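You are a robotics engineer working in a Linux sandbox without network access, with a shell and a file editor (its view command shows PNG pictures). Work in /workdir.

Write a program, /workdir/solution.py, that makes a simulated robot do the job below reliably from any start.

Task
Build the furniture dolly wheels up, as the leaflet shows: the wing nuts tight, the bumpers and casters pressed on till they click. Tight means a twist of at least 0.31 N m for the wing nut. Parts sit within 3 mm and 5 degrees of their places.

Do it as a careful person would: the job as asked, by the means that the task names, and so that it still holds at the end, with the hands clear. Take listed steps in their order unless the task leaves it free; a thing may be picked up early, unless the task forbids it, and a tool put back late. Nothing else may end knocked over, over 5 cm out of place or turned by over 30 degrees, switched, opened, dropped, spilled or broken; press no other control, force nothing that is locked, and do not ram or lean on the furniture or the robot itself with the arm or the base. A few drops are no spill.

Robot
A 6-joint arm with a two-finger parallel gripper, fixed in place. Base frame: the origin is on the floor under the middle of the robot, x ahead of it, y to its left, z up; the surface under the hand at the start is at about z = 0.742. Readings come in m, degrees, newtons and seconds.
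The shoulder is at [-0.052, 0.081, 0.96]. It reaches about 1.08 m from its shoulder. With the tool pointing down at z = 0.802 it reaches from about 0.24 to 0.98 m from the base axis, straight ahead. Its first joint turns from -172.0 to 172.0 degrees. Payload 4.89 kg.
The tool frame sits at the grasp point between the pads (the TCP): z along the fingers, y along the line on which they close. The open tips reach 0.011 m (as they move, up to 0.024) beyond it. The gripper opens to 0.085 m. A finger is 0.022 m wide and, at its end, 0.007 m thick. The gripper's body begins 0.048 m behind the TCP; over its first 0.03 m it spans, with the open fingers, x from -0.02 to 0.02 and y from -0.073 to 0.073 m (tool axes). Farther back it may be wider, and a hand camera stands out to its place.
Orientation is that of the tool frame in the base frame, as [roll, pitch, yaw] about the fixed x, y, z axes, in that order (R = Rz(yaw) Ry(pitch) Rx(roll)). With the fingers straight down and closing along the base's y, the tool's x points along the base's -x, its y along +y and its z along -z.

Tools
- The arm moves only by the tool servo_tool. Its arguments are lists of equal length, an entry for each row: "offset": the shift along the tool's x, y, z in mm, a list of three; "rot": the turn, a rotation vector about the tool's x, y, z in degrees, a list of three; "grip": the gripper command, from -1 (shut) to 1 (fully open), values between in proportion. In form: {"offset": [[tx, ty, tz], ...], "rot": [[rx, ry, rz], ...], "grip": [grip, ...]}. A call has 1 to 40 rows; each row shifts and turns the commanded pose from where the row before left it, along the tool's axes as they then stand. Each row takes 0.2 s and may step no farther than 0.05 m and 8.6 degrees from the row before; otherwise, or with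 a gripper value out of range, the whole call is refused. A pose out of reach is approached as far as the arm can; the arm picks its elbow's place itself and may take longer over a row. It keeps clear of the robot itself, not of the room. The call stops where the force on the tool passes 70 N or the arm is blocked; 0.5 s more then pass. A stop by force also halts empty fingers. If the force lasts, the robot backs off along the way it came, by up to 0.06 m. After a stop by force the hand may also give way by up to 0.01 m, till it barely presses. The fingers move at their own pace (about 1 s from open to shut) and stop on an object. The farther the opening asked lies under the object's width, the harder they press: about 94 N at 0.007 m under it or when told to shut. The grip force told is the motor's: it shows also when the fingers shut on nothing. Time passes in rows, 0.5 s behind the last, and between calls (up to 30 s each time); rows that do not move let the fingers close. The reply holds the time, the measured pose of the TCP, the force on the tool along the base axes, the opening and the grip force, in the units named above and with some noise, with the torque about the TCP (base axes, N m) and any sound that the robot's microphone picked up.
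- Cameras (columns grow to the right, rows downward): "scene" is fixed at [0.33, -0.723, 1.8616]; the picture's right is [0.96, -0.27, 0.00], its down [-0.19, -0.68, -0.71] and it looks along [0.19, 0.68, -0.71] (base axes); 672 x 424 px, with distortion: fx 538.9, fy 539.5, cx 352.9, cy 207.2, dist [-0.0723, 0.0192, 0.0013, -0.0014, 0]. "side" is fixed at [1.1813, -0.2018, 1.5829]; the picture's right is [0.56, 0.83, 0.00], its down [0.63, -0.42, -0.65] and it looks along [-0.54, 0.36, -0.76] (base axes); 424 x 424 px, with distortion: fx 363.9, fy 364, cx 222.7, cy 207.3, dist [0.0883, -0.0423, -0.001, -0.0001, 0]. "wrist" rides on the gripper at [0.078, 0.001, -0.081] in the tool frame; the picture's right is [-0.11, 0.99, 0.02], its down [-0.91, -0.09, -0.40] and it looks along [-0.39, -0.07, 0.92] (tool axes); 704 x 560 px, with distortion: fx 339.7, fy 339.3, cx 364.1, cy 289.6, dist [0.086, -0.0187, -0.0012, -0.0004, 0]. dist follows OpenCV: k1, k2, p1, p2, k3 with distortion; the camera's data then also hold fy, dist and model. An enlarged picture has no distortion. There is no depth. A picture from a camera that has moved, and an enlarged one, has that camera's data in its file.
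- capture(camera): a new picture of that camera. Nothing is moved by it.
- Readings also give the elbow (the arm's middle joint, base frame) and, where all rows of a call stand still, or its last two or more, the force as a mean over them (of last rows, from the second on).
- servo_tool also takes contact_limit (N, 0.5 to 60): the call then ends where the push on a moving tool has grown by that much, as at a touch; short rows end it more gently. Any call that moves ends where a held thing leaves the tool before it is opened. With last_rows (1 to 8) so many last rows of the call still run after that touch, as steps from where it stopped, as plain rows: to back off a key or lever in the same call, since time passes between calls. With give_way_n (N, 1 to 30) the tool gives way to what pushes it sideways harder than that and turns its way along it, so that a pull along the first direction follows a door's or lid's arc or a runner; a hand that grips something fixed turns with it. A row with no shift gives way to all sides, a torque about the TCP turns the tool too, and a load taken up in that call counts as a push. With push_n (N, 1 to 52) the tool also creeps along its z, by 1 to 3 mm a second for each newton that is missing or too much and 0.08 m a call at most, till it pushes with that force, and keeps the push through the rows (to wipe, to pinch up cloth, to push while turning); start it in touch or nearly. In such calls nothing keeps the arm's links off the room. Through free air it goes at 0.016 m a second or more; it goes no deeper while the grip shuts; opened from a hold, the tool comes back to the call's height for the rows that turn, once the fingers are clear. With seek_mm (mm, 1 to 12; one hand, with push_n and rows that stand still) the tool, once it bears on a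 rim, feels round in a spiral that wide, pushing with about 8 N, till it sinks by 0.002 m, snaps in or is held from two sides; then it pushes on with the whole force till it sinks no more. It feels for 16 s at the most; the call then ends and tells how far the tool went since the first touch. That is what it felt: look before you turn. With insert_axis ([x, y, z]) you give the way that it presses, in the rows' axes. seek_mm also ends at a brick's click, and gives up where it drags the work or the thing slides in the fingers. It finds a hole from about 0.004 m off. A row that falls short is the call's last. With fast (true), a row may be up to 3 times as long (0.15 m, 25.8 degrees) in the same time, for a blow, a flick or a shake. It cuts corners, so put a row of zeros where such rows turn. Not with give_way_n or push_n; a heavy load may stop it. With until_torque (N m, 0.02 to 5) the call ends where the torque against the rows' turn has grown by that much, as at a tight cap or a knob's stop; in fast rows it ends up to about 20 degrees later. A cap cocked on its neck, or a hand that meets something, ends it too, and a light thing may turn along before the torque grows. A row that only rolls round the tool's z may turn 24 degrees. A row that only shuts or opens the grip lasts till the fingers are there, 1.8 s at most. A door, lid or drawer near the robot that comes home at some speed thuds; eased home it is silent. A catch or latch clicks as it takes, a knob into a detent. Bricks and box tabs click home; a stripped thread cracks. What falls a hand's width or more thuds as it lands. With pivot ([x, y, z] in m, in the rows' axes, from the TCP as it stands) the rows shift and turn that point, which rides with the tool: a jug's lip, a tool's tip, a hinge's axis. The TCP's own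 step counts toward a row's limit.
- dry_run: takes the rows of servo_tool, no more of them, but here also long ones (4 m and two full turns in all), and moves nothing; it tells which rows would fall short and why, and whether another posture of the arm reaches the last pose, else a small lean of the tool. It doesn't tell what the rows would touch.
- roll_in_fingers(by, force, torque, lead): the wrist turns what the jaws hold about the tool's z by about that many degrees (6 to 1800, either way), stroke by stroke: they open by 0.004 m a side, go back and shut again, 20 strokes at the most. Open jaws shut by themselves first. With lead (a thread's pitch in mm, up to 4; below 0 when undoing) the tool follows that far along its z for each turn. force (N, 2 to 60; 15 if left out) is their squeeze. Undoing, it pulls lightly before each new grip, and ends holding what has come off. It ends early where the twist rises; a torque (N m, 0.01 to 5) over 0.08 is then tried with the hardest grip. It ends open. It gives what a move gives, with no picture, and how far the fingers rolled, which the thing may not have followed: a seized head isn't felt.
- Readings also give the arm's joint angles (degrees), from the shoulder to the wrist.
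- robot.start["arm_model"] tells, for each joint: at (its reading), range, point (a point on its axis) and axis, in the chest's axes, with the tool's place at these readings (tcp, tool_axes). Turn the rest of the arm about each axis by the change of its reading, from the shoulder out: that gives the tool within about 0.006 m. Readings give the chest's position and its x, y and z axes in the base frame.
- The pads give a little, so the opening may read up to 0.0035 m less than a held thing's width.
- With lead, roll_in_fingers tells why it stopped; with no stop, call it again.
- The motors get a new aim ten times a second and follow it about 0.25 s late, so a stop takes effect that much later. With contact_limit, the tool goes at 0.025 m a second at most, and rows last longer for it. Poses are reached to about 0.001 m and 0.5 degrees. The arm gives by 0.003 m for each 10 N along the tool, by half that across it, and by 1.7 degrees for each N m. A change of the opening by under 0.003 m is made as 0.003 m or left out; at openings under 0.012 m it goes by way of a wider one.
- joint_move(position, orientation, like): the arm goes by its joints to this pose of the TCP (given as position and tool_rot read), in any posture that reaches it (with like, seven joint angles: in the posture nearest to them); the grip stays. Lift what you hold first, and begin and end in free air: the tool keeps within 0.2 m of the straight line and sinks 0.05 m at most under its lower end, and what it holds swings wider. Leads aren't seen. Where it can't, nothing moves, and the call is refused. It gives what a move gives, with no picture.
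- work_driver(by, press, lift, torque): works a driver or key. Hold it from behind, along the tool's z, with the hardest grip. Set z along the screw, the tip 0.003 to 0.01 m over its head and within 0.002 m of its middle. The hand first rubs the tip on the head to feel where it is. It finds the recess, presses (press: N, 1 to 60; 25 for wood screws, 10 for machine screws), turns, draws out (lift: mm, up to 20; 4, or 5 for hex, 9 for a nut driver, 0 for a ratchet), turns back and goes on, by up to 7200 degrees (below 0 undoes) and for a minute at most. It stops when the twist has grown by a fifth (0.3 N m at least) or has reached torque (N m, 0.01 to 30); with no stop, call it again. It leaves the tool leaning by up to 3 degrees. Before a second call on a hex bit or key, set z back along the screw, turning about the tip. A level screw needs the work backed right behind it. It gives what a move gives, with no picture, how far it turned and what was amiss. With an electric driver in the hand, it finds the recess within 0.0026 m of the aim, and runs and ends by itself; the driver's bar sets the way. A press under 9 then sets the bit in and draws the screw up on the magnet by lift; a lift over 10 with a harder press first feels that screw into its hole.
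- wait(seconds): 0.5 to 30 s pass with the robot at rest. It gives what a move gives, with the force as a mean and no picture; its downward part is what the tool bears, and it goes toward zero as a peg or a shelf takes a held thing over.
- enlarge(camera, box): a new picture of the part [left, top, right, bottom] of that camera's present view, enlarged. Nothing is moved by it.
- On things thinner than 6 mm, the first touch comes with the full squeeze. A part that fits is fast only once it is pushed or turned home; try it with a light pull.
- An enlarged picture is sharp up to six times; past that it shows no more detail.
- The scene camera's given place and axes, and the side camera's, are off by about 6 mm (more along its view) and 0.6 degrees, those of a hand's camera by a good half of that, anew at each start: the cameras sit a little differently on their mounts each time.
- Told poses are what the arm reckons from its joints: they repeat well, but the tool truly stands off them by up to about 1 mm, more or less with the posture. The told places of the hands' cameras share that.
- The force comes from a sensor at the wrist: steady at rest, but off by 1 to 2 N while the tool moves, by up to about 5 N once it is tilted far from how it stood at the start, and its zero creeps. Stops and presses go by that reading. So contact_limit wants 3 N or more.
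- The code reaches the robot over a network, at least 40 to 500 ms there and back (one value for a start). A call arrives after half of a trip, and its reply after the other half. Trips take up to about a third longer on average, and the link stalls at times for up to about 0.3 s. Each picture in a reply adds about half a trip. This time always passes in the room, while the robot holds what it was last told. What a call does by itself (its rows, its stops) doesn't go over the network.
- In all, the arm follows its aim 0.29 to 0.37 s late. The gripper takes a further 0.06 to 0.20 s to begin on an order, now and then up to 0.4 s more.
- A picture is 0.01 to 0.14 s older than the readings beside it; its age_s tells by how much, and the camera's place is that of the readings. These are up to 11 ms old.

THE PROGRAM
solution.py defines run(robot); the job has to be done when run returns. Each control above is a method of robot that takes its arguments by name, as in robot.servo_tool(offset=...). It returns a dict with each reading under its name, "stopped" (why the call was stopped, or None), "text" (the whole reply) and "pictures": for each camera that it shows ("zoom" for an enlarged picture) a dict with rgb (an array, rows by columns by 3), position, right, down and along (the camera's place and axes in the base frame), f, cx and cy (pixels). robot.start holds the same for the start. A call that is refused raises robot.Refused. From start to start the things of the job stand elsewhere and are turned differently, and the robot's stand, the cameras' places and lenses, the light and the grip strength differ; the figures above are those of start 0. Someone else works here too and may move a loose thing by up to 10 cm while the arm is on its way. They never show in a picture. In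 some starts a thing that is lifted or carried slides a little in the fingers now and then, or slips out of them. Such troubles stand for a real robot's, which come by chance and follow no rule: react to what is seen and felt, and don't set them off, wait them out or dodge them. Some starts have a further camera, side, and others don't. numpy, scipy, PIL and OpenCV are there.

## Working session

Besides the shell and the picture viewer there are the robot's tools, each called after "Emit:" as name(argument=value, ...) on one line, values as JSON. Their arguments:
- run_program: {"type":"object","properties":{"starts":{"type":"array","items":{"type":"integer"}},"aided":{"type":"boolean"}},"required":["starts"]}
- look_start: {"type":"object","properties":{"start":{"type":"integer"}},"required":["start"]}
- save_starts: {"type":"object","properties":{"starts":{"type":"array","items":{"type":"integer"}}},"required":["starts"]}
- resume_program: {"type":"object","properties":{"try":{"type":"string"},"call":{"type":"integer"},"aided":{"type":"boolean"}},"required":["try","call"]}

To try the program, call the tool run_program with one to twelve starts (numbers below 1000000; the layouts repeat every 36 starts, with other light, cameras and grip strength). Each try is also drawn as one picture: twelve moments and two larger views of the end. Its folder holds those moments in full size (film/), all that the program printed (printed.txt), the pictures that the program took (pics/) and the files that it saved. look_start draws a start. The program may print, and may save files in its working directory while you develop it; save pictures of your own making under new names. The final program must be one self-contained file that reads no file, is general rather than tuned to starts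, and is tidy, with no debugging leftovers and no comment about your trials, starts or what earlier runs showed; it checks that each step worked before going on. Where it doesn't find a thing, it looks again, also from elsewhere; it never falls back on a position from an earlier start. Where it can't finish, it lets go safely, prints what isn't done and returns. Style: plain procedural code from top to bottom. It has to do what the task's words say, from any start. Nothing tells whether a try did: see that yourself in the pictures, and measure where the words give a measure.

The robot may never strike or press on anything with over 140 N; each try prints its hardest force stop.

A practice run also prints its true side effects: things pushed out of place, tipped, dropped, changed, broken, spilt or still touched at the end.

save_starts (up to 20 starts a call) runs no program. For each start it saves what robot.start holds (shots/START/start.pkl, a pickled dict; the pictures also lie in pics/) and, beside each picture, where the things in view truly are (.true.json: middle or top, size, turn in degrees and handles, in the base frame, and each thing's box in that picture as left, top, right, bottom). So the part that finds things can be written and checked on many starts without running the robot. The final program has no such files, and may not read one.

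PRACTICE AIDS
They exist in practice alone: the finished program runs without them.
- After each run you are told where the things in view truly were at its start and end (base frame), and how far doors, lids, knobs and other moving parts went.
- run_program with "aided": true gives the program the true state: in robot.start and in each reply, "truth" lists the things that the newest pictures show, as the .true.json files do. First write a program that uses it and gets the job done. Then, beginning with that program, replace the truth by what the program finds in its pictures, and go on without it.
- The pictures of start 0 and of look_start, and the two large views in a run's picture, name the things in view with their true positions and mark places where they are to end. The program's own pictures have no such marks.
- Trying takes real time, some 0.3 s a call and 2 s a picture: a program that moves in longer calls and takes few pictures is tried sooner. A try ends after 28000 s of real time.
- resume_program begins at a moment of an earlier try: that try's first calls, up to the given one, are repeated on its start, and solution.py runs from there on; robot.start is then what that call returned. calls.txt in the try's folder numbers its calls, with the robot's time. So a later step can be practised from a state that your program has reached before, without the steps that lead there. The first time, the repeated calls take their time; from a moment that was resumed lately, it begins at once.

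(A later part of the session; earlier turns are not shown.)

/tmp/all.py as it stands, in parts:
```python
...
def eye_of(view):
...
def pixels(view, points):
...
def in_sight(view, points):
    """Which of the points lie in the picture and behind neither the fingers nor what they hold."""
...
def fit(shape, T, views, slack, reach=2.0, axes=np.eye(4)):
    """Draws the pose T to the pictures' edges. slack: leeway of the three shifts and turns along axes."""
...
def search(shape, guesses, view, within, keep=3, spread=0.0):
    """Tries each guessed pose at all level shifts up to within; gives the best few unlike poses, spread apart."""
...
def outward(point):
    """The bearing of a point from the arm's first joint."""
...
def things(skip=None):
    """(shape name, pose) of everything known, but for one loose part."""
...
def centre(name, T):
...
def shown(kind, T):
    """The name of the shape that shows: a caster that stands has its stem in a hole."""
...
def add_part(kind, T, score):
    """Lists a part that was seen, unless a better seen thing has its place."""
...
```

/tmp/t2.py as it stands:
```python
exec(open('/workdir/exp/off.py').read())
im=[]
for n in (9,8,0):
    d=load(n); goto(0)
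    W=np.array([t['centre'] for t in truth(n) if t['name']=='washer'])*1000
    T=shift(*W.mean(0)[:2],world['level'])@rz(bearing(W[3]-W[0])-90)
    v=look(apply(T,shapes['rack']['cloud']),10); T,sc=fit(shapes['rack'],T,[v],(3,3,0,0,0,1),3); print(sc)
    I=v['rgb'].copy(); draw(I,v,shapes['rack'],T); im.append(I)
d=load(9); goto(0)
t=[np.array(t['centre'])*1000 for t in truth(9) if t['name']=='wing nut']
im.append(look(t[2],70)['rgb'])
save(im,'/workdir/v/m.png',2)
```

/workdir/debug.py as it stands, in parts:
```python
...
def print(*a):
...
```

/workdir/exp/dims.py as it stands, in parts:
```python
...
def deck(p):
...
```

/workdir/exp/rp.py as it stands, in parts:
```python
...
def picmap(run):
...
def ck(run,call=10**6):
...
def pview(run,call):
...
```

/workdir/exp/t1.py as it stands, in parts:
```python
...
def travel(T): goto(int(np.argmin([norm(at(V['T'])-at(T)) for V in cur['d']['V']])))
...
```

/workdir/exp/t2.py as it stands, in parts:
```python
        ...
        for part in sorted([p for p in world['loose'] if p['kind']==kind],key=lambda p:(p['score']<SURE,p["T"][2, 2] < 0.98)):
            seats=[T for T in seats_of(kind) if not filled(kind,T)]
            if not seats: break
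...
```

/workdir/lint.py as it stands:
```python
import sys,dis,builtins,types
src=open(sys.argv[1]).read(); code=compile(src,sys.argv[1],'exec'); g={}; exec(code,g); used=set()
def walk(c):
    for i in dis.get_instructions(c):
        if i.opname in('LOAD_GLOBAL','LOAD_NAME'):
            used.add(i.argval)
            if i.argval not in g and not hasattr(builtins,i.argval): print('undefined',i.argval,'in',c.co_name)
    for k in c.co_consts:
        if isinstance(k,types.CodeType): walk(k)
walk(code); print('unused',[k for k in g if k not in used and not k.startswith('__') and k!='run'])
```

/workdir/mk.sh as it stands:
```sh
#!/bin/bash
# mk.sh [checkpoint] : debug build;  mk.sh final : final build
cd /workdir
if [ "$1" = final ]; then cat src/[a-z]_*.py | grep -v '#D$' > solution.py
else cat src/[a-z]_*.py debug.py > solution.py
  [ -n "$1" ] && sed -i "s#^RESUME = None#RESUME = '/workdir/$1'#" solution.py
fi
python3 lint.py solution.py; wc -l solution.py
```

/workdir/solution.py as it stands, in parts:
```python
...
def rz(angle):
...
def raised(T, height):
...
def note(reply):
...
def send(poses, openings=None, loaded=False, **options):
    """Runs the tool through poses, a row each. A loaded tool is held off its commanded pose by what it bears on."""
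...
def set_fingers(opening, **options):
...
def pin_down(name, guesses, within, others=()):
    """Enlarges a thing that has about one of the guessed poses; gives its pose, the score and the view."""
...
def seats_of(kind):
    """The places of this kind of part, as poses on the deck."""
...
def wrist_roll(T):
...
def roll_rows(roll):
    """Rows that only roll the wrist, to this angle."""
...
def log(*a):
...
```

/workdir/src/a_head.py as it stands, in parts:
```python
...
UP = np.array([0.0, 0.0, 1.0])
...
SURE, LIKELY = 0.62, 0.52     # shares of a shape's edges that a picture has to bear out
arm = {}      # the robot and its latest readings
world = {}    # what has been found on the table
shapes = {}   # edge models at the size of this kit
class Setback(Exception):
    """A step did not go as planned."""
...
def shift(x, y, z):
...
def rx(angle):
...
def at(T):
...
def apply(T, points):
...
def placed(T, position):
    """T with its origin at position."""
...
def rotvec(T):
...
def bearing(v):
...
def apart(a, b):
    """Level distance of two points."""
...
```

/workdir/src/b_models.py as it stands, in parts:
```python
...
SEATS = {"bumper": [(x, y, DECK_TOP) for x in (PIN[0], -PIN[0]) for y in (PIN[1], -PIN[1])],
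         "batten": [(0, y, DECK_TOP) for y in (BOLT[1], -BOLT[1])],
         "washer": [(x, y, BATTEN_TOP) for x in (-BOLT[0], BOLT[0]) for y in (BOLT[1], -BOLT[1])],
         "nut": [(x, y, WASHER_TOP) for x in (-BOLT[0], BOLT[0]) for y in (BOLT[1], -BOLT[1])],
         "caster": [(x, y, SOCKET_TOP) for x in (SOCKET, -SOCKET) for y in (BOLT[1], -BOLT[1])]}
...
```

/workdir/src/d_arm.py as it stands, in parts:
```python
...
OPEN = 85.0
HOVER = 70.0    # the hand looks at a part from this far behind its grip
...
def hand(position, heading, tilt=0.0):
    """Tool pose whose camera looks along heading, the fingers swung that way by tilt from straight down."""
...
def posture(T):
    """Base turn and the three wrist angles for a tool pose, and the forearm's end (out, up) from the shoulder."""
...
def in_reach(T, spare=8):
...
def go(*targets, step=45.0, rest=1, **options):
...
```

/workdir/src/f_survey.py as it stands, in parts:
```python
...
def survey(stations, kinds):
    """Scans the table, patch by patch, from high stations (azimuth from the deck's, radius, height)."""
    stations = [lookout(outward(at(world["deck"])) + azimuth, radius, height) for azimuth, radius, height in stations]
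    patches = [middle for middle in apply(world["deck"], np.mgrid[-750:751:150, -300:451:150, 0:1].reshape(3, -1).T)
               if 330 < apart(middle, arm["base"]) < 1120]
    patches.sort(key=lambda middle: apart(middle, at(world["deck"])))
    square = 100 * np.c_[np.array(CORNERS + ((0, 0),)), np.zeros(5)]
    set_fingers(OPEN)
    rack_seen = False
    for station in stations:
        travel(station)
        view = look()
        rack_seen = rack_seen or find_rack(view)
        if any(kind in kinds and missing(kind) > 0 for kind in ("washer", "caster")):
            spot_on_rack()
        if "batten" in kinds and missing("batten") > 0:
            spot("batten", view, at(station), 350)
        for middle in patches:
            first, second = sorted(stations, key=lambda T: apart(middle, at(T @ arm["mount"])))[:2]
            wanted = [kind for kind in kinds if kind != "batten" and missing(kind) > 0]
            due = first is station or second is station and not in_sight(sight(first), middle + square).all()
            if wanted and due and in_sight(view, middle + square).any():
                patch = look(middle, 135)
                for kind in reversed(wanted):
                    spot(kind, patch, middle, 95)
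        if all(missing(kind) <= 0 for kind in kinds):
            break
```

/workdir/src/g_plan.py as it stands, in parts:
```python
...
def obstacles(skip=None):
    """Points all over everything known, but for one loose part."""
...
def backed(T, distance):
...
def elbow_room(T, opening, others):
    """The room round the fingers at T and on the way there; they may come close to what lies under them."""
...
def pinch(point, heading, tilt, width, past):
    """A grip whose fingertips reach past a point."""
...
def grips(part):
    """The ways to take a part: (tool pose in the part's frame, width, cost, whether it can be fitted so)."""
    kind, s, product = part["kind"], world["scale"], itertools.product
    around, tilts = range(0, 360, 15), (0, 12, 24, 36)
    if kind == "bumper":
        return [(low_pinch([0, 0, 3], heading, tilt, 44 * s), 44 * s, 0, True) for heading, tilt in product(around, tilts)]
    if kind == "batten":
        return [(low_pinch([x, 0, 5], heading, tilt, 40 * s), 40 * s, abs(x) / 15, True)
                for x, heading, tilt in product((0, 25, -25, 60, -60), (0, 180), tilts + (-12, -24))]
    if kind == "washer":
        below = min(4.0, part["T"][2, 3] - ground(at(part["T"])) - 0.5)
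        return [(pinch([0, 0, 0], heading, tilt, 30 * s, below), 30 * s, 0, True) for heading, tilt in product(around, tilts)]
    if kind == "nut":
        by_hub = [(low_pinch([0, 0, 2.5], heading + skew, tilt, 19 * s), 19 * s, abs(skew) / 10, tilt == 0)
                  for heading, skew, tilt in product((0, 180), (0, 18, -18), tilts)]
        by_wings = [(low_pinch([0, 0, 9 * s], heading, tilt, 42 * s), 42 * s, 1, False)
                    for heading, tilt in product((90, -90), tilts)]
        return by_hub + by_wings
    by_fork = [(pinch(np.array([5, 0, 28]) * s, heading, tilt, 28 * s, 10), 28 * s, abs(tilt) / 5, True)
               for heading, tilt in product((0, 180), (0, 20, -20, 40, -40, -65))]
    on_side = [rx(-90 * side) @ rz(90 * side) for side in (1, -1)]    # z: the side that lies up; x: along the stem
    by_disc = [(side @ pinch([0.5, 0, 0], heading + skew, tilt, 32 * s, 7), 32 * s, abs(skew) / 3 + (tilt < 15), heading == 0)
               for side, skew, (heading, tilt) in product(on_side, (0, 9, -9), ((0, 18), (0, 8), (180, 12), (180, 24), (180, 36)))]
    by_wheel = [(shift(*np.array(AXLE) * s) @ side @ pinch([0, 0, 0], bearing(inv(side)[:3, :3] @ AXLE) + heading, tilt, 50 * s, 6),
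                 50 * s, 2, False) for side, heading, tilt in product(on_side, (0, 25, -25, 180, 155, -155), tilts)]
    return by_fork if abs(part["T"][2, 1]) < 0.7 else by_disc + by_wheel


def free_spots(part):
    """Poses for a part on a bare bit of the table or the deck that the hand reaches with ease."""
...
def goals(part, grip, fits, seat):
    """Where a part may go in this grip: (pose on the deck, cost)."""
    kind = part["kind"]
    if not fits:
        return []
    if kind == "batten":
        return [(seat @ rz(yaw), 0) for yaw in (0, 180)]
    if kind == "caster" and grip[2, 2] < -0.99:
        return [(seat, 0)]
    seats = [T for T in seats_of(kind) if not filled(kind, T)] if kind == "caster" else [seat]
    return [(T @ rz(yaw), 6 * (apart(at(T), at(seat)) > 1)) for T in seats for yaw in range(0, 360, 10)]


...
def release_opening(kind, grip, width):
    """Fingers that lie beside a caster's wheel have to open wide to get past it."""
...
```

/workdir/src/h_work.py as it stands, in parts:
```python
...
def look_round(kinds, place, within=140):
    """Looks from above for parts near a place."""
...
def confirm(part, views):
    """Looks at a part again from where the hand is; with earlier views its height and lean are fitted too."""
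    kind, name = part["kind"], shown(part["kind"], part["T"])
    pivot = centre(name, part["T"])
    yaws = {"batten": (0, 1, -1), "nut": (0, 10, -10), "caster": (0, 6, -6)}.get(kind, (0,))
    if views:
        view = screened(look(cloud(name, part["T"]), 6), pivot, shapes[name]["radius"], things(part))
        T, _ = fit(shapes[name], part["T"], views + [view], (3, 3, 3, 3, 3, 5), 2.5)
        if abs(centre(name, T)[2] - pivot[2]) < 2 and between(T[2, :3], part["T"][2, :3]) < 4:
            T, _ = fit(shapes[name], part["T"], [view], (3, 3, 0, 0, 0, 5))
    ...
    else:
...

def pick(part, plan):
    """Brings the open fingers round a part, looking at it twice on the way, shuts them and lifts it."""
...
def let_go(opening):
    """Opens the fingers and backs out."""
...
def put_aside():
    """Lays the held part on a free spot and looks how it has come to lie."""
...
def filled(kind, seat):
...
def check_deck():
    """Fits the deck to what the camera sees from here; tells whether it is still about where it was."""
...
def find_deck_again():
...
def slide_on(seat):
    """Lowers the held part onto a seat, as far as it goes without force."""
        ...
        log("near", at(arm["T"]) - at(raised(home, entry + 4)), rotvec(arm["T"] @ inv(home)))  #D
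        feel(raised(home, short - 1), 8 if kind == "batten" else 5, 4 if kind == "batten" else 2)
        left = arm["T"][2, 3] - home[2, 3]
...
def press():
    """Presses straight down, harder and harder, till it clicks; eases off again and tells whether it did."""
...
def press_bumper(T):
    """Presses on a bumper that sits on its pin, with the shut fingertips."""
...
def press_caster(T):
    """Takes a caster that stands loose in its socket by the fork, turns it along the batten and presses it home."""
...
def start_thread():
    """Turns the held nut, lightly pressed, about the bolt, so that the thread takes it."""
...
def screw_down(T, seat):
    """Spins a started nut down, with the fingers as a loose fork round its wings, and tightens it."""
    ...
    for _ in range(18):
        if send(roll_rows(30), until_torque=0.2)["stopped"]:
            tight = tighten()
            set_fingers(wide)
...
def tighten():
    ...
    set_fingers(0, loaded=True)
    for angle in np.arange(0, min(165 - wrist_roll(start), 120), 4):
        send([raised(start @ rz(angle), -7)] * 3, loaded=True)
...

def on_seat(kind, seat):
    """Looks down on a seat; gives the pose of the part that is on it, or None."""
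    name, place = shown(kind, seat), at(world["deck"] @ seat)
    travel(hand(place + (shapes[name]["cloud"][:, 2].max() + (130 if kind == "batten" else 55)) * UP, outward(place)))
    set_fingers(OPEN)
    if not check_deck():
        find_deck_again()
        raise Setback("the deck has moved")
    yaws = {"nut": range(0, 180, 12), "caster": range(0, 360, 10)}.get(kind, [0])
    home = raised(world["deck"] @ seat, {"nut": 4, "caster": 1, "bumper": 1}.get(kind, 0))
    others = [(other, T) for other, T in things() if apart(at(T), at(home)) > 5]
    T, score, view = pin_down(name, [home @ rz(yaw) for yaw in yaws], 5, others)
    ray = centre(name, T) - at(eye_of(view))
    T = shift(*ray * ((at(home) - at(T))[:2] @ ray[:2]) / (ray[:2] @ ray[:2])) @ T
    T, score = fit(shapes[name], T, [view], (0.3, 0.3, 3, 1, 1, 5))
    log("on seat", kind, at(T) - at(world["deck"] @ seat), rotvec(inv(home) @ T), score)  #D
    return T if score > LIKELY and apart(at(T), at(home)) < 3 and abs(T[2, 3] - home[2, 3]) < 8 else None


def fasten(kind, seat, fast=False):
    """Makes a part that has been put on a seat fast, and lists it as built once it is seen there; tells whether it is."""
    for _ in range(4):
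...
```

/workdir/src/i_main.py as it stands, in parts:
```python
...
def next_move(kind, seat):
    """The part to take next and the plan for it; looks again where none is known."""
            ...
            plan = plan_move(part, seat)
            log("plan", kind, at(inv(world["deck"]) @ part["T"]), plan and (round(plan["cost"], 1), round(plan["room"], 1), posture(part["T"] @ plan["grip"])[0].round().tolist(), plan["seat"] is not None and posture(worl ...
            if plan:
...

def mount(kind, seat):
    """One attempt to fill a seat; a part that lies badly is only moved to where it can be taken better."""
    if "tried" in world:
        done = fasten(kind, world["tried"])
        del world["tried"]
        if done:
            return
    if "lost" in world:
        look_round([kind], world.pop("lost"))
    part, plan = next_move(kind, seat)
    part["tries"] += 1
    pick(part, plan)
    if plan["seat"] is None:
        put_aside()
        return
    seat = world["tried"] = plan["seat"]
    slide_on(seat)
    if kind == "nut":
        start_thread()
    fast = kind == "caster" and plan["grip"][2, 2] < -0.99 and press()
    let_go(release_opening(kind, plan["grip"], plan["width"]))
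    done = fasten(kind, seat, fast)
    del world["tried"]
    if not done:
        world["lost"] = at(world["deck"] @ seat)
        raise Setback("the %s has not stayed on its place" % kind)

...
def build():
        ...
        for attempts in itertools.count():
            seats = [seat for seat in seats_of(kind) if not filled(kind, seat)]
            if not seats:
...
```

View /workdir/v/a.png

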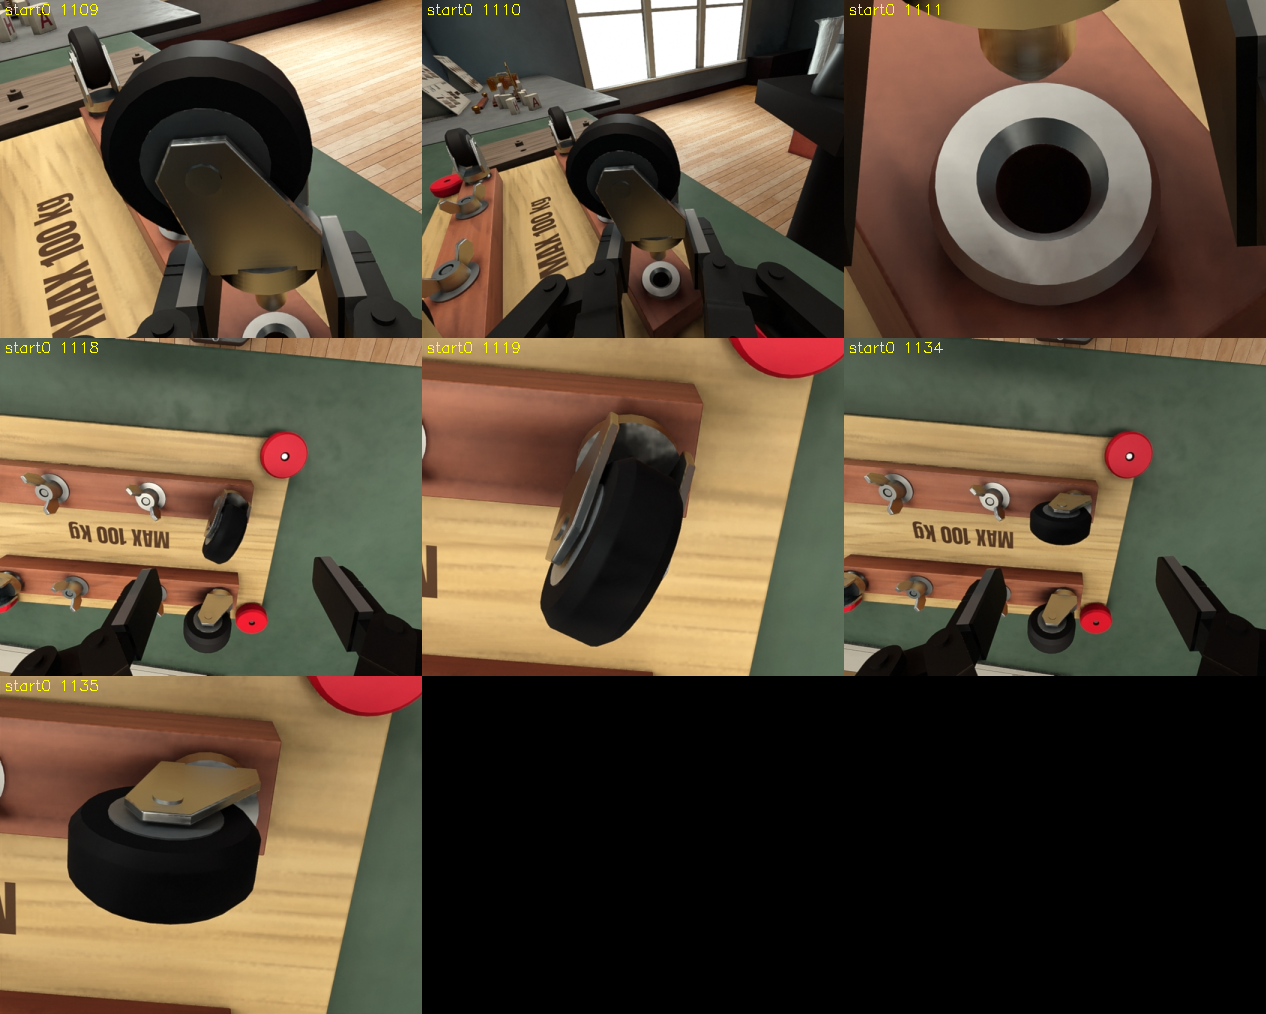

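```bash
cd /workdir && cat > exp/t3.py <<'EOF'
exec(open('/workdir/exp/rp.py').read())
run='014_start0'; ck(run,300); arm['gap']=85
P=apply(world['deck'],[-73.4,214.9,0]); ims=[]
for c in picmap(run):
    if 30<c<246 or 534<c<574:
        v=pview(run,c)
        if in_sight(v,P[None]).all():
            sc=fit(shapes['bumper'],shift(*P),[v],(3,3,0,0,0,0))[1]; print(c,pixels(v,P),v['f'],round(sc,2))
ck('014_start2',740); part=[p for p in world['loose'] if p['kind']=='caster'][0]; others=obstacles(part)
print(at(inv(world['deck'])@world['leaflet']),apart(at(part['T']),arm['base']),bearing(-part['T'][:3,2])-outward(at(part['T'])))
for grip,width,cost,fits in grips(part):
    T=part['T']@grip
    if T[2,2]<-0.7 and in_reach(T,12): print(round(width),cost,fits,posture(T)[0].round(),[round(elbow_room(T,width+s,others),1) for s in (14,7)])
print(len(free_spots(part)))
EOF
python3 exp/t3.py; python3 mont.py v/b.png 2 1 runs/014_start2/pics/000_scene.png $(ls runs/014_start2/film/* | tail -1)
```

```text
31 [500.63 182.88] 357.1 0.81
77 [434.51 289.56] 357.1 0.7
93 [519.58 383.03] 1236.7 0.89
97 [211.26 426.9 ] 1212.5 0.89
99 [493.04 104.28] 1362.3 0.92
103 [184.43 144.74] 1334.7 0.91
118 [168.89 270.42] 357.1 0.82
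176 [451.53 193.93] 357.1 0.7
177 [585.77 499.43] 914.3 0.95
178 [517.11 382.85] 846.0 0.93
180 [496.42  75.92] 965.7 0.96
182 [192.57 126.51] 937.9 0.96
189 [171.61 195.99] 357.1 0.92
190 [166.09 368.72] 882.2 0.94
214 [ 12.62 291.84] 357.1 0.9
224 [309.26 372.05] 357.1 0.82
231 [600.57 323.97] 357.1 0.86
566 [436.69 289.23] 357.1 0.7
568 [519.58 385.62] 1236.7 0.9
572 [211.32 429.26] 1213.0 0.9
573 [348.16 284.56] 2036.6 0.96
[-20.53 185.54   0.  ] 963.5301681292647 -60.967216224656845
35 3.0 True [ 21.  16. -13.  46.] [-1.0, -1.0]
54 2 False [21. 13. -7. 39.] [-1.0, -1.0]
54 2 False [ 24.  22. -16.  40.] [-1.0, -1.0]
54 2 False [ 26.  31. -24.  38.] [-1.0, -1.0]
54 2 False [ 22.   8. -11.  65.] [-1.0, -1.0]
54 2 False [ 25.  12. -22.  67.] [-1.0, -1.0]
54 2 False [ 28.  16. -34.  68.] [-1.0, -1.0]
54 2 False [20. 15. -2. 13.] [-1.0, -1.0]
54 2 False [21. 27. -6. 13.] [-1.0, -1.0]
54 2 False [22. 38. -9. 13.] [-1.0, -1.0]
54
```

View /workdir/v/b.png

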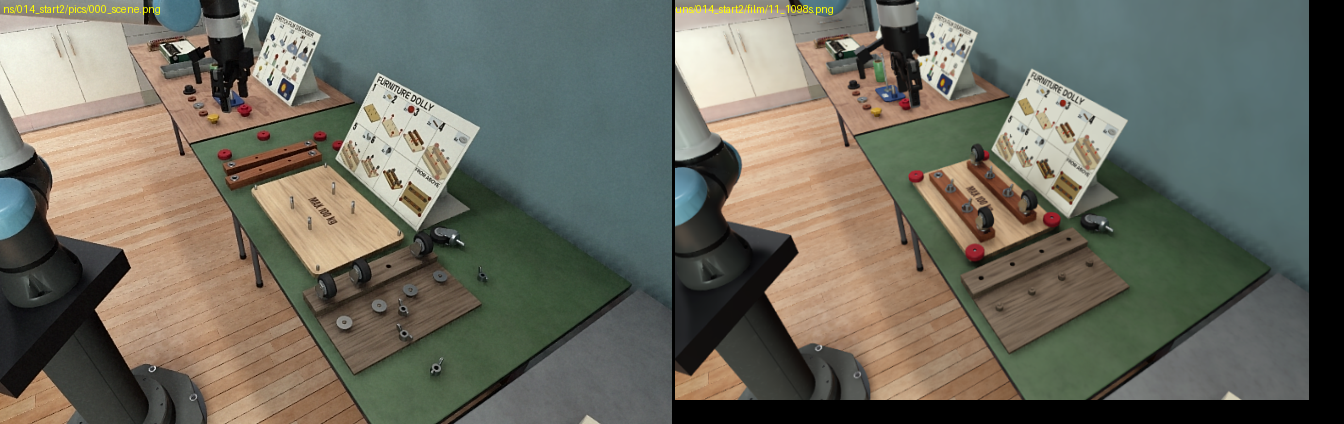

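```bash
cd /workdir && ./mk.sh runs/014_start0/ck744.pkl && cat >> solution.py <<'EOF'
def build():
    note(arm['robot'].start); s=world['scale']; fork,wide=19*s+4,42*s+10
    arm.update(aim=arm['T'],opening=fork)
    home=world['deck']@seats_of('nut')[0]; N=[None]
    def nut():
        if N[0] is None: T,sc,_=pin_down('nut',[home@rz(y) for y in range(0,180,10)],4)
        else: T,sc,_=pin_down('nut',[N[0]@rz(y) for y in (-10,-5,0,5,10)],3)
        N[0]=T; return round(bearing(T[:3,0]),1),(at(T)-at(home)).round(1),round(sc,2)
    def tw(loaded=False):
        return [send([arm['aim']]*2,loaded=loaded)['wrist_torque'][2] for _ in range(2)]
    rows=[arm['aim']]+roll_rows(-160); rows+=[rows[-1]]; send(rows,[wide]*(len(rows)-1)+[fork])
    send(roll_rows(-90)); log('start',tw(),nut())
    for k in range(24):
        send([arm['aim']@rz(4)]*2,loaded=True); t=tw(True); log('fwd',round(wrist_roll(arm['T'])),t,arm['gap'],nut())
        if min(t)>0.8: break
    send([arm['aim']@rz(-a) for a in (20,40,60,80)],loaded=True)
    for k in range(12):
        send([arm['aim']@rz(-4)]*2,loaded=True); t=tw(True); log('back',round(wrist_roll(arm['T'])),t,arm['gap'],nut())
    send(roll_rows(30),until_torque=0.2); log('stop',round(wrist_roll(arm['T'])),tw(),nut())
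    start=arm['aim']@rz(-3); send([start]*2); set_fingers(0,loaded=True)
    for a in range(0,120,4):
        r=send([raised(start@rz(a),-14)]*2,loaded=True); t=tw(True); log('grip',round(wrist_roll(arm['T'])),t,arm['gap'],nut())
        if min(t)>4: break
    send([arm['T']]*2); set_fingers(wide)
EOF
```

```text
unused []
1596 solution.py
```

Emit:
resume_program(try="014_start0", call=789)

```text
start 0: the program ran to its end; ended at 1209 s after 281 calls; force stops 0; side effects: none; picture: runs/015_start0/film.png
truly, at the start (base frame, m): caster batten middle [0.403, 0.501, 0.755], turned 30.0 degrees; caster batten middle [0.353, 0.588, 0.755], turned 35.0 degrees; washer middle [0.632, -0.079, 0.764], turned -31.0 degrees; washer middle [0.695, -0.026, 0.764], turned 135.0 degrees; washer middle [0.761, 0.028, 0.764], turned 120.0 degrees; washer middle [0.822, 0.08, 0.764], turned -45.0 degrees; corner bumper middle [0.243, 0.635, 0.75], turned 12.0 degrees; wing nut middle [0.701, -0.192, 0.753], turned 83.0 degrees; caster middle [0.583, -0.02, 0.781], turned -50.0 degrees; corner bumper middle [0.379, 0.713, 0.75], turned -139.0 degrees; wing nut middle [0.962, -0.05, 0.753], turned -158.0 degrees; caster middle [0.426, 0.166, 0.758], turned -37.0 degrees; corner bumper middle [0.596, 0.783, 0.75], turned 166.0 degrees; wing nut middle [0.856, -0.152, 0.753], turned 111.0 degrees; caster middle [0.711, 0.086, 0.781], turned -50.0 degrees; corner bumper middle [0.698, 0.479, 0.75], turned 132.0 degrees
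truly, at the end (base frame, m): caster batten middle [0.61, 0.331, 0.774], turned -62.0 degrees; caster batten middle [0.497, 0.27, 0.774], turned -62.0 degrees; washer middle [0.587, 0.375, 0.786], turned 3.0 degrees; washer middle [0.473, 0.315, 0.786], turned 178.0 degrees; washer middle [0.633, 0.287, 0.786], turned 149.0 degrees; washer middle [0.52, 0.226, 0.786], turned -12.0 degrees; corner bumper middle [0.741, 0.194, 0.769], turned -80.0 degrees; wing nut middle [0.586, 0.375, 0.799], turned -50.0 degrees; caster middle [0.583, -0.02, 0.781], turned -50.0 degrees; corner bumper middle [0.538, 0.085, 0.769], turned 149.0 degrees; wing nut middle [0.962, -0.05, 0.753], turned -158.0 degrees; caster middle [0.426, 0.166, 0.758], turned -37.0 degrees; corner bumper middle [0.569, 0.516, 0.769], turned 154.0 degrees; wing nut middle [0.856, -0.152, 0.753], turned 111.0 degrees; caster middle [0.711, 0.086, 0.781], turned -50.0 degrees; corner bumper middle [0.365, 0.407, 0.769], turned 131.0 degrees
1025 Not done: 4 x nut, 4 x caster.
```

```bash
cd /workdir; sed 's/np.float64//g; s/array//g' runs/015_start0/log.txt | cut -c1-130
```

```text
749 896s start [0.05, 0.05] ((-28.8), ([0. , 0.4, 0. ]), (0.98))
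753 900s fwd -86 [0.05, 0.04] 23.7 ((-31.2), ([0.3, 0.3, 0. ]), (0.97))
757 905s fwd -82 [0.04, 0.04] 23.7 ((-33.9), ([0.2, 0.2, 0. ]), (0.99))
761 909s fwd -78 [0.04, 0.04] 23.7 ((-39.1), ([0.2, 0.3, 0. ]), (0.98))
765 913s fwd -74 [0.02, 0.02] 23.7 ((-44.2), ([0. , 0.4, 0. ]), (0.98))
769 918s fwd -70 [0.04, 0.04] 23.7 ((-48.2), ([0.3, 0.3, 0. ]), (0.98))
773 922s fwd -66 [0.04, 0.03] 23.7 ((-50.2), ([0.3, 0.2, 0. ]), (0.98))
777 926s fwd -62 [0.03, 0.03] 23.7 ((-55.6), ([0.6, 0.4, 0. ]), (0.98))
781 931s fwd -58 [0.05, 0.04] 23.7 ((-58.3), ([0.2, 0.1, 0. ]), (0.98))
785 935s fwd -54 [0.06, 0.06] 24.0 ((-62.1), ([0.5, 0.1, 0. ]), (0.99))
789 940s fwd -50 [0.08, 0.07] 24.0 ((-65.8), ([ 0.1, -0. ,  0. ]), (0.98))
793 944s fwd -46 [0.1, 0.1] 24.0 ((-69.1), ([ 0.4, -0. ,  0. ]), (0.98))
797 948s fwd -42 [0.16, 0.14] 24.3 ((-72.8), ([ 0.3, -0.1,  0. ]), (0.98))
801 953s fwd -38 [0.2, 0.18] 24.3 ((-76.5), ([ 0.1, -0.2,  0. ]), (0.98))
805 957s fwd -34 [0.25, 0.23] 25.0 ((-79.9), ([0.4, 0. , 0. ]), (0.98))
809 962s fwd -30 [0.29, 0.26] 25.0 ((-84.0), ([ 0.4, -0.3,  0. ]), (0.99))
813 966s fwd -27 [0.36, 0.28] 25.0 ((-87.9), ([0.4, 0.2, 0. ]), (0.99))
817 970s fwd -22 [0.45, 0.38] 25.3 ((-91.4), ([ 0.4, -0. ,  0. ]), (0.98))
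821 975s fwd -19 [0.52, 0.39] 25.3 ((-95.4), ([0.3, 0.1, 0. ]), (1.0))
825 979s fwd -15 [0.54, 0.43] 25.6 ((-98.9), ([0.3, 0.1, 0. ]), (1.0))
829 984s fwd -11 [0.6, 0.6] 25.6 ((-102.6), ([ 0.3, -0.2,  0. ]), (0.98))
833 989s fwd -7 [0.77, 0.58] 25.6 ((-106.4), ([ 0.2, -0.7,  0. ]), (0.98))
837 994s fwd -3 [0.67, 0.67] 25.6 ((-110.3), ([ 0.1, -0.6,  0. ]), (0.98))
841 998s fwd 1 [0.73, 0.63] 25.6 ((-114.2), ([ 0.7, -1.2,  0. ]), (0.98))
845 1003s fwd 5 [0.74, 0.65] 25.6 ((-118.0), ([ 0.7, -1.2,  0. ]), (0.98))
846 1005s   ! ['stopped in row 3: the held thing left the tool; the commanded pose is now the measured one'] [585.9 374.7 815.9] [
850 1009s back -49 [0.02, 0.02] 22.7 ((-117.5), ([ 0.3, -1.1,  0. ]), (0.98))
854 1014s back -53 [0.03, 0.02] 22.7 ((-118.2), ([ 0.2, -1.3,  0. ]), (0.97))
858 1018s back -57 [0.01, 0.01] 22.7 ((-118.2), ([ 0.3, -1.3,  0. ]), (0.95))
862 1022s back -61 [0.03, 0.03] 22.7 ((-118.1), ([ 0.4, -1.2,  0. ]), (0.97))
866 1027s back -65 [0.02, 0.01] 22.7 ((-118.1), ([ 0.4, -1.2,  0. ]), (0.96))
870 1031s back -69 [0.02, 0.02] 22.7 ((-118.0), ([ 0.5, -1.1,  0. ]), (0.94))
874 1036s back -73 [0.01, 0.0] 22.7 ((-118.4), ([ 0.3, -0.8,  0. ]), (0.98))
878 1040s back -77 [-0.02, -0.02] 22.7 ((-118.7), ([ 0.3, -1. ,  0. ]), (0.98))
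882 1044s back -80 [-0.35, -0.3] 24.3 ((-117.9), ([ 0.1, -0.9,  0. ]), (0.99))
886 1049s back -84 [-0.63, -0.49] 25.0 ((-115.5), ([-0.2, -0.8,  0. ]), (0.98))
890 1053s back -88 [-0.64, -0.45] 25.3 ((-110.9), ([-0. , -0.9,  0. ]), (0.97))
894 1058s back -92 [-0.6, -0.46] 25.3 ((-107.1), ([-0.2, -0.9,  0. ]), (0.99))
895 1060s   ! ['stopped in row 6: the torque grew by the amount asked; the commanded pose is now the measured one'] [586.2 374.7 8
898 1063s stop -6 [0.01, 0.01] ((-121.6), ([ 0.1, -1. ,  0. ]), (0.96))
904 1070s grip -10 [0.36, 0.35] 17.3 ((-122.0), ([ 0.2, -1. ,  0. ]), (0.99))
908 1075s grip -6 [0.73, 0.66] 17.3 ((-123.4), ([ 0.1, -1. ,  0. ]), (0.97))
912 1079s grip -3 [1.18, 0.75] 17.6 ((-125.3), ([ 0.1, -1.1,  0. ]), (0.97))
916 1083s grip 1 [0.84, 0.77] 17.6 ((-128.4), ([ 0.3, -0.8,  0. ]), (0.97))
920 1088s grip 5 [1.0, 1.12] 17.6 ((-131.3), ([-0. , -0.8,  0. ]), (0.97))
924 1092s grip 9 [1.29, 1.18] 17.9 ((-134.5), ([ 0.7, -0.8,  0. ]), (0.96))
928 1096s grip 13 [1.45, 1.05] 17.9 ((-138.0), ([ 0.6, -0.8,  0. ]), (0.97))
932 1101s grip 17 [1.2, 1.25] 17.9 ((-141.6), ([ 0.5, -0.8,  0. ]), (0.97))
936 1105s grip 21 [1.32, 1.32] 18.2 ((-144.6), ([ 1. , -0.8,  0. ]), (0.99))
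940 1109s grip 24 [1.46, 1.43] 18.2 ((-147.8), ([ 0.8, -0.5,  0. ]), (0.99))
944 1114s grip 28 [1.63, 1.49] 18.2 ((-151.3), ([ 1. , -0.3,  0. ]), (0.98))
948 1118s grip 32 [1.59, 1.42] 18.9 ((-154.7), ([1.6, 0.1, 0. ]), (0.99))
952 1122s grip 36 [1.82, 1.53] 18.9 ((-158.4), ([2. , 0.2, 0. ]), (0.99))
956 1127s grip 41 [1.64, 1.25] 18.9 ((-163.4), ([0.6, 0.1, 0. ]), (0.97))
960 1131s grip 45 [0.94, 0.79] 18.2 ((-168.2), ([ 0.6, -0.1,  0. ]), (0.98))
964 1135s grip 49 [1.06, 0.84] 18.2 ((-172.4), ([ 0.4, -0. ,  0. ]), (0.99))
968 1140s grip 53 [1.05, 0.82] 18.9 ((-176.4), ([ 0.4, -0.2,  0. ]), (0.99))
972 1144s grip 57 [0.92, 0.78] 18.9 ((179.7), ([ 0.1, -0.1,  0. ]), (0.98))
976 1148s grip 62 [0.96, 0.81] 18.9 ((175.3), ([-0.1, -0.1,  0. ]), (0.98))
980 1153s grip 65 [0.9, 0.76] 18.9 ((171.3), ([-0.6, -0.1,  0. ]), (0.99))
984 1157s grip 69 [1.0, 0.77] 18.9 ((167.3), ([-0.4, -0.6,  0. ]), (0.99))
988 1162s grip 74 [0.67, 0.57] 18.9 ((163.0), ([-0.1, -0.5,  0. ]), (0.99))
992 1166s grip 78 [0.74, 0.53] 18.2 ((158.5), ([-0.3, -0.3,  0. ]), (0.99))
996 1170s grip 82 [0.68, 0.49] 18.2 ((154.3), ([-0.2, -0.3,  0. ]), (0.98))
1000 1175s grip 86 [0.7, 0.5] 18.2 ((150.5), ([-0.3, -0.4,  0. ]), (0.97))
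1004 1179s grip 90 [0.68, 0.51] 18.2 ((146.4), ([-0.2, -0.4,  0. ]), (0.96))
1008 1183s grip 94 [0.7, 0.54] 18.2 ((142.0), ([-0.2, -0.3,  0. ]), (0.98))
1012 1188s grip 98 [0.73, 0.57] 18.2 ((138.5), ([ 0.1, -0.2,  0. ]), (0.96))
1016 1192s grip 102 [0.73, 0.55] 18.2 ((134.1), ([0. , 0.2, 0. ]), (0.97))
1020 1196s grip 106 [0.77, 0.58] 18.2 ((129.9), ([ 0.2, -0.2,  0. ]), (0.97))
1025 1209s ## Not done: 4 x nut, 4 x caster.
1025 1209s checkpoint real 1616 cpu 7
```

```bash
cd /workdir && cat > ed.py <<'EOF'
import glob
def sub(old,new):
    hits=[f for f in sorted(glob.glob('/workdir/src/*.py')) if old in open(f).read()]
    assert len(hits)==1 and open(hits[0]).read().count(old)==1,(hits,old)
    s=open(hits[0]).read(); open(hits[0],'w').write(s.replace(old,new))
def func(name,new):
    import re
    for f in sorted(glob.glob('/workdir/src/*.py')):
        s=open(f).read(); m=re.search(r'^def %s\(.*?(?=\n\n\n|\n*\Z)'%name,s,re.S|re.M)
        if m:
            t=s[:m.start()]+new.strip('\n')+s[m.end():]
            open(f,'w').write(re.sub(r'\n{4,}','\n\n\n',t).rstrip('\n')+'\n'); return
    raise KeyError(name)
EOF
python3 - <<'EOF'
from ed import *
sub('''    patches = [middle for middle in apply(world["deck"], np.mgrid[-750:751:150, -300:451:150, 0:1].reshape(3, -1).T)
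               if 330 < apart(middle, arm["base"]) < 1120]
''','''    patches = [middle for middle in at(world["deck"]) + np.mgrid[-900:901:150, -900:901:150, 0:1].reshape(3, -1).T
               if 300 < apart(middle, arm["base"]) < 1140 and (abs(apply(inv(world["deck"]), middle) - [0, 75, 0]) < [780, 430, 1]).all()]
''')
sub('''    by_disc = [(side @ pinch([0.5, 0, 0], heading + skew, tilt, 32 * s, 7), 32 * s, abs(skew) / 3 + (tilt < 15), heading == 0)
               for side, skew, (heading, tilt) in product(on_side, (0, 9, -9), ((0, 18), (0, 8), (180, 12), (180, 24), (180, 36)))]
''','''    slants = ((0, 18), (0, 8), (180, 12), (180, 24), (180, 36), (180, 44))
    by_disc = [(side @ rx(lean) @ pinch([0.5 + abs(lean) / 13, 0, 0], heading, tilt, 32 * s, 7 - abs(lean) / 10), 32 * s,
                abs(lean) / 10 + (tilt < 15), heading == 0)
               for side, lean, (heading, tilt) in product(on_side, (0, 13, -13, 26, -26), slants)]
    by_stem = [(side @ rx(lean) @ pinch([14 + 0.3 * tilt * (heading == 0), 0, 0], heading, tilt, 10 * s, 5), 10 * s, 2, False)
               for side, lean, (heading, tilt) in product(on_side, (0, 15, -15, 30, -30, 42, -42), slants + ((0, 30),))]
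''')
sub('else by_disc + by_wheel','else by_disc + by_stem + by_wheel')
sub('around, tilts = range(0, 360, 15), (0, 12, 24, 36)','around, tilts = range(0, 360, 15), (0, 12, 24, 36, 44)')
sub('- pivot[2]) < 2 and','- pivot[2]) < 3.5 and')
sub('8 if kind == "batten" else 5, 4','8 if kind in ("batten", "caster") else 5, 4')
sub('''        if send(roll_rows(30), until_torque=0.2)["stopped"]:
''','''        if "torque" in (send(roll_rows(30), until_torque=0.2)["stopped"] or ""):
''')
sub('min(165 - wrist_roll(start), 120), 4)','min(165 - wrist_roll(start), 120), 3)')
func('on_seat','''
def on_seat(kind, seat):
    """Looks down on a seat; gives the pose of the part that is on it, or None."""
    name, place = shown(kind, seat), at(world["deck"] @ seat)
    travel(hand(place + (shapes[name]["cloud"][:, 2].max() + (130 if kind == "batten" else 60)) * UP, outward(place)))
    set_fingers(OPEN)
    if not check_deck():
        find_deck_again()
        raise Setback("the deck has moved")
    yaws = {"nut": range(0, 180, 12), "caster": range(0, 360, 10)}.get(kind, [0])
    home = raised(world["deck"] @ seat, {"nut": 4, "caster": 1, "bumper": 1}.get(kind, 0))
    others = [(other, T) for other, T in things() if apart(at(T), at(home)) > 5]
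    T, score, view = pin_down(name, [home @ rz(yaw) for yaw in yaws], 6, others)
    if kind == "nut":
        ray = centre(name, T) - at(eye_of(view))
        T = shift(*ray * ((at(home) - at(T))[:2] @ ray[:2]) / (ray[:2] @ ray[:2])) @ T
    if kind in ("nut", "caster"):
        T, score = fit(shapes[name], T, [view], (0.3, 0.3, 3, 1, 1, 5) if kind == "nut" else (3, 3, 0, 5, 5, 5))
    log("on seat", kind, at(T) - at(world["deck"] @ seat), rotvec(inv(home) @ T), score)  #D
    return T if score > LIKELY and apart(at(T), at(home)) < 3 and abs(T[2, 3] - home[2, 3]) < 8 else None
''')
func('fasten','''
def fasten(kind):
    """Makes the part on the seat in work fast, and lists it as built; tells whether a part was there."""
    seat = world["in work"]
    for _ in range(4):
        T = on_seat(kind, seat)
        if T is None:
            return False
        if world["fast"] and T[2, 3] - (world["deck"] @ seat)[2, 3] < 3:
            world["built"].append((kind, placed(inv(world["deck"]) @ T, at(seat))))
            return True
        if kind == "bumper":
            world["fast"] = press_bumper(T)
        elif kind == "nut":
            world["fast"] = screw_down(T, seat)
        else:
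            world["fast"] = press_caster(T)
        go(backed(arm["aim"], HOVER))
    raise Setback("the %s does not go home" % kind)
''')
func('mount','''
def mount(kind, seat):
    """One attempt to fill a seat; a part that lies badly is only moved to where it can be taken better."""
    if "in work" not in world:
        if "lost" in world:
            look_round([kind], world.pop("lost"))
        part, plan = next_move(kind, seat)
        part["tries"] += 1
        pick(part, plan)
        if plan["seat"] is None:
            put_aside()
            return
        world.update({"in work": plan["seat"], "fast": kind in ("batten", "washer")})
        slide_on(plan["seat"])
        if kind == "nut":
            start_thread()
        if kind == "caster" and plan["grip"][2, 2] < -0.99:
            world["fast"] = press()
        let_go(release_opening(kind, plan["grip"], plan["width"]))
    done = fasten(kind)
    seat = world.pop("in work")
    if not done:
        world.setdefault("lost", at(world["deck"] @ seat))
        raise Setback("the %s is not on its place" % kind)
    world.pop("lost", None)
''')
sub('''            log("plan", kind, at(inv(world["deck"]) @ part["T"]), plan and (round(plan["cost"], 1), round(plan["room"], 1), posture(part["T"] @ plan["grip"])[0].round().tolist(), plan["seat"] is not None and posture(world["deck"] @ plan["seat"] @ plan["grip"])[0].round().tolist()))  #D''',
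'''            log("plan", kind, at(inv(world["deck"]) @ part["T"]).round(), *((plan["width"], plan["room"], posture(part["T"] @ plan["grip"])[0].round(), plan["seat"] is not None and posture(world["deck"] @ plan["seat"] @ plan["grip"])[0].round()) if plan else [None]))  #D''')
EOF
./mk.sh; export OMP_NUM_THREADS=1; python3 exp/t2.py runs/014_start2/ck655.pkl 1 3 4 5 6 7 8 9 10 14 | grep -e start -e NO -e FETCH -e None -e "up-0" -e up0
```

```text
unused []
1601 solution.py
start runs/014_start2/ck655.pkl
caster [282. 238.  18.] up-0.0 cost 4.4 room 7.5 [17. 19.  2. 54.] [ 61. -77. -51. -10.] [192, 179] 0.1 0.1 s
start 1
nut [418. 246.  -0.] up1.0 cost 14.2 room 15.4 [ -4.  11.   4. -21.] FETCH [101, 0] 0.2 0.0 s
caster [ 153. -182.   17.] up-0.0 cost 3.2 room 11.1 [  -9.   -7.    7. -119.] [ 52. -69. -67. -19.] [101, 142] 0.1 0.1 s
caster [293. 261.  16.] up-0.0 cost 4.9 room 7.1 [  -2.   -2.   22. -127.] [ 50. -66. -41. -16.] [147, 180] 0.1 0.2 s
start 3
caster [510. 151.  17.] up-0.0 cost 14.0 room 13.4 [ 6. 10. -4. 17.] FETCH [102, 0] 0.1 0.0 s
caster [   2. -197.   17.] up-0.0 cost 3.0 room 13.3 [ 35.  -4.  -9. 109.] [ 66. -75. -56. -12.] [102, 114] 0.1 0.1 s
caster [136. 211.  18.] up-0.1 cost 2.7 room 12.4 [ 21.   3.  21. -79.] [ -4.  34.  68. 126.] [98, 232] 0.2 0.2 s
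caster [309. 207.  18.] up-0.0 cost 14.1 room 12.8 [18. 10. -3.  3.] FETCH [152, 0] 0.2 0.0 s
start 4
caster [250. 236.  17.] up-0.1 cost 2.3 room 13.3 [  5.   8.   8. -44.] [ 49. -79. -43.  -8.] [101, 142] 0.1 0.1 s
caster [505.   3.  17.] up-0.1 cost 2.7 room 13.2 [-20.   1.  11. -85.] [ 52. -67. -69. -22.] [101, 112] 0.1 0.1 s
caster [515. 113.  17.] up-0.0 cost 2.6 room 10.7 [-17.   2.  20. -77.] [-12.  15.  71. 106.] [172, 115] 0.2 0.1 s
caster [109. 174.  17.] up-0.0 cost 3.6 room 11.5 [  10.  -14.   15. -134.] [-22.  39.  67. 131.] [175, 180] 0.2 0.2 s
start 5
caster [ 191. -165.   16.] up-0.0 cost 15.5 room 13.3 [10.  4. -9. 80.] FETCH [105, 0] 0.2 0.0 s
caster [492. -55.  16.] up-0.0 cost 3.7 room 12.2 [ -14.   -9.    4. -146.] [ 66. -68. -68. -20.] [101, 178] 0.1 0.1 s
start 6
caster [493.  46.  16.] up-0.0 cost 2.2 room 9.8 [-44.  11.  17. -50.] [ 27. -68. -34. -13.] [97, 113] 0.3 0.1 s
caster [405. 248.  16.] up-0.0 cost 14.0 room 12.5 [-23.   9.  -3.  19.] FETCH [101, 0] 0.2 0.0 s
caster [513. -39.  16.] up-0.0 cost 3.8 room 10.4 [ -49.  -16.   13. -143.] [-53. -16.  71.  74.] [148, 113] 0.3 0.1 s
caster [234. 508.  16.] up-0.0 cost 17.8 room 6.9 [-11.  37.   9. -15.] FETCH [173, 0] 0.2 0.0 s
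start 7
caster [484. 176.  15.] up-0.0 cost 2.7 room 8.9 [ 17.   4. -20.  86.] [  7. -50.  61.  36.] [96, 86] 0.2 0.0 s
caster [  64. -199.   15.] up-0.0 cost 14.0 room 10.2 [ 48.  10.  -0. -12.] FETCH [100, 0] 0.3 0.0 s
caster [ 13. 180.  15.] up-0.0 cost 2.9 room 8.6 [ 54.  -2. -20. 104.] [ 80. -67. -37. -14.] [96, 141] 0.1 0.1 s
start 8
caster [-16. 167.  17.] up-0.0 cost 2.7 room 6.3 [ 18.  -1.  11. -89.] [ 48. -73. -61. -15.] [101, 142] 0.1 0.1 s
caster [446. 196.  17.] up-0.1 cost 15.3 room 10.4 [ -2.  31. -10.  16.] FETCH [172, 0] 0.1 0.0 s
start 9
nut [430. 131.   8.] up1.0 cost 13.5 room 7.3 [  2.   6.  10. -61.] FETCH [105, 0] 0.1 0.0 s
nut [360.   285.18   0.  ] NO PLAN
caster [254. 229.  17.] up-0.0 cost 4.6 room 6.4 [ 12.  11.  22. -96.] [ 60. -55. -57. -30.] [96, 145] 0.1 0.1 s
caster [520.  63.  17.] up-0.1 cost 2.3 room 11.8 [ -6.  15.  15. -42.] [ -4.  42.  66. 134.] [98, 116] 0.2 0.1 s
caster [ -43. -179.   17.] up-0.0 cost 3.3 room 10.6 [  24.  -13.   16. -123.] [ 58. -27. -70. -61.] [98, 181] 0.2 0.1 s
caster [ 66. 211.  17.] up-0.0 cost 14.4 room 15.1 [ 29.   4.   1. -10.] FETCH [151, 0] 0.5 0.0 s
start 10
caster [ 198. -214.   16.] up-0.0 cost 3.9 room 12.0 [ 11.  -7.  -7. 151.] [ 66. -77. -51. -10.] [101, 142] 0.1 0.1 s
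caster [502. -44.  16.] up-0.0 cost 3.9 room 11.9 [  -9.   -9.    2. -153.] [ 65. -65. -71. -24.] [147, 177] 0.1 0.1 s
caster [-58. 184.  17.] up-0.0 cost 2.2 room 10.7 [ 35.  15.  14. -37.] [ -6.  42.  66. 134.] [147, 145] 0.2 0.2 s
start 14
nut [441. 134.   9.] up1.0 cost 13.2 room 7.4 [20. 12.  0. -2.] FETCH [105, 0] 0.1 0.0 s
caster [350. 262.  18.] up-0.0 cost 2.0 room 11.7 [28. 20.  3. -1.] [ 74. -66. -42. -17.] [98, 148] 0.1 0.1 s
caster [528.  23.  18.] up-0.0 cost 2.3 room 11.7 [  6.  11.  17. -51.] [ 16.  25.  70. 116.] [98, 118] 0.3 0.1 s
caster [-43. 199.  18.] up-0.1 cost 2.4 room 13.0 [ 56.  12. -18.  57.] [  7.  26.  70. 117.] [98, 148] 0.2 0.1 s
caster [ -3. 342.  18.] up-0.0 cost 17.5 room 7.1 [51. 30.  0. 74.] FETCH [153, 0] 0.1 0.0 s
```

```bash
cd /workdir && python3 - <<'EOF'
from ed import *
sub('6 * (apart(at(T), at(seat)) > 1)','3 * (apart(at(T), at(seat)) > 1)')
sub('''[T for T in seats_of(kind) if not filled(kind, T)] if kind == "caster" else [seat]''','''free_seats(kind) if kind == "caster" else [seat]''')
sub('''    """Where a part may go in this grip: (pose on the deck, cost)."""''','''    """Where a part may go in this grip: (pose on the deck, cost). A lying caster may be stood up in any free socket."""''')
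func('seats_of','''
def free_seats(kind):
    """The places that still lack this kind of part, as poses on the deck."""
    seats = [shift(*np.array(place) * world["scale"]) for place in SEATS[kind]]
    return [seat for seat in seats if not any(name == kind and apart(at(T), at(seat)) < 5 for name, T in world["built"])]
''')
func('filled','')
sub('''seats = [seat for seat in seats_of(kind) if not filled(kind, seat)]''','''seats = free_seats(kind)''')
sub('''        if world["fast"] and T[2, 3]''','''        if apart(at(seat), at(free_seats(kind)[0])) > 1:
            return bool(add_part(kind, T, 1.0))
        if world["fast"] and T[2, 3]''')
sub('''and lists it as built; tells whether a part was there."""''','''and lists it as built; tells whether a part was there.

    A caster that has only been stood up in another socket is listed as loose.
    """''')
EOF
sed -i 's/\[T for T in seats_of(kind) if not filled(kind,T)\]/free_seats(kind)/' exp/t2.py; ./mk.sh
```

```text
unused []
1603 solution.py
```

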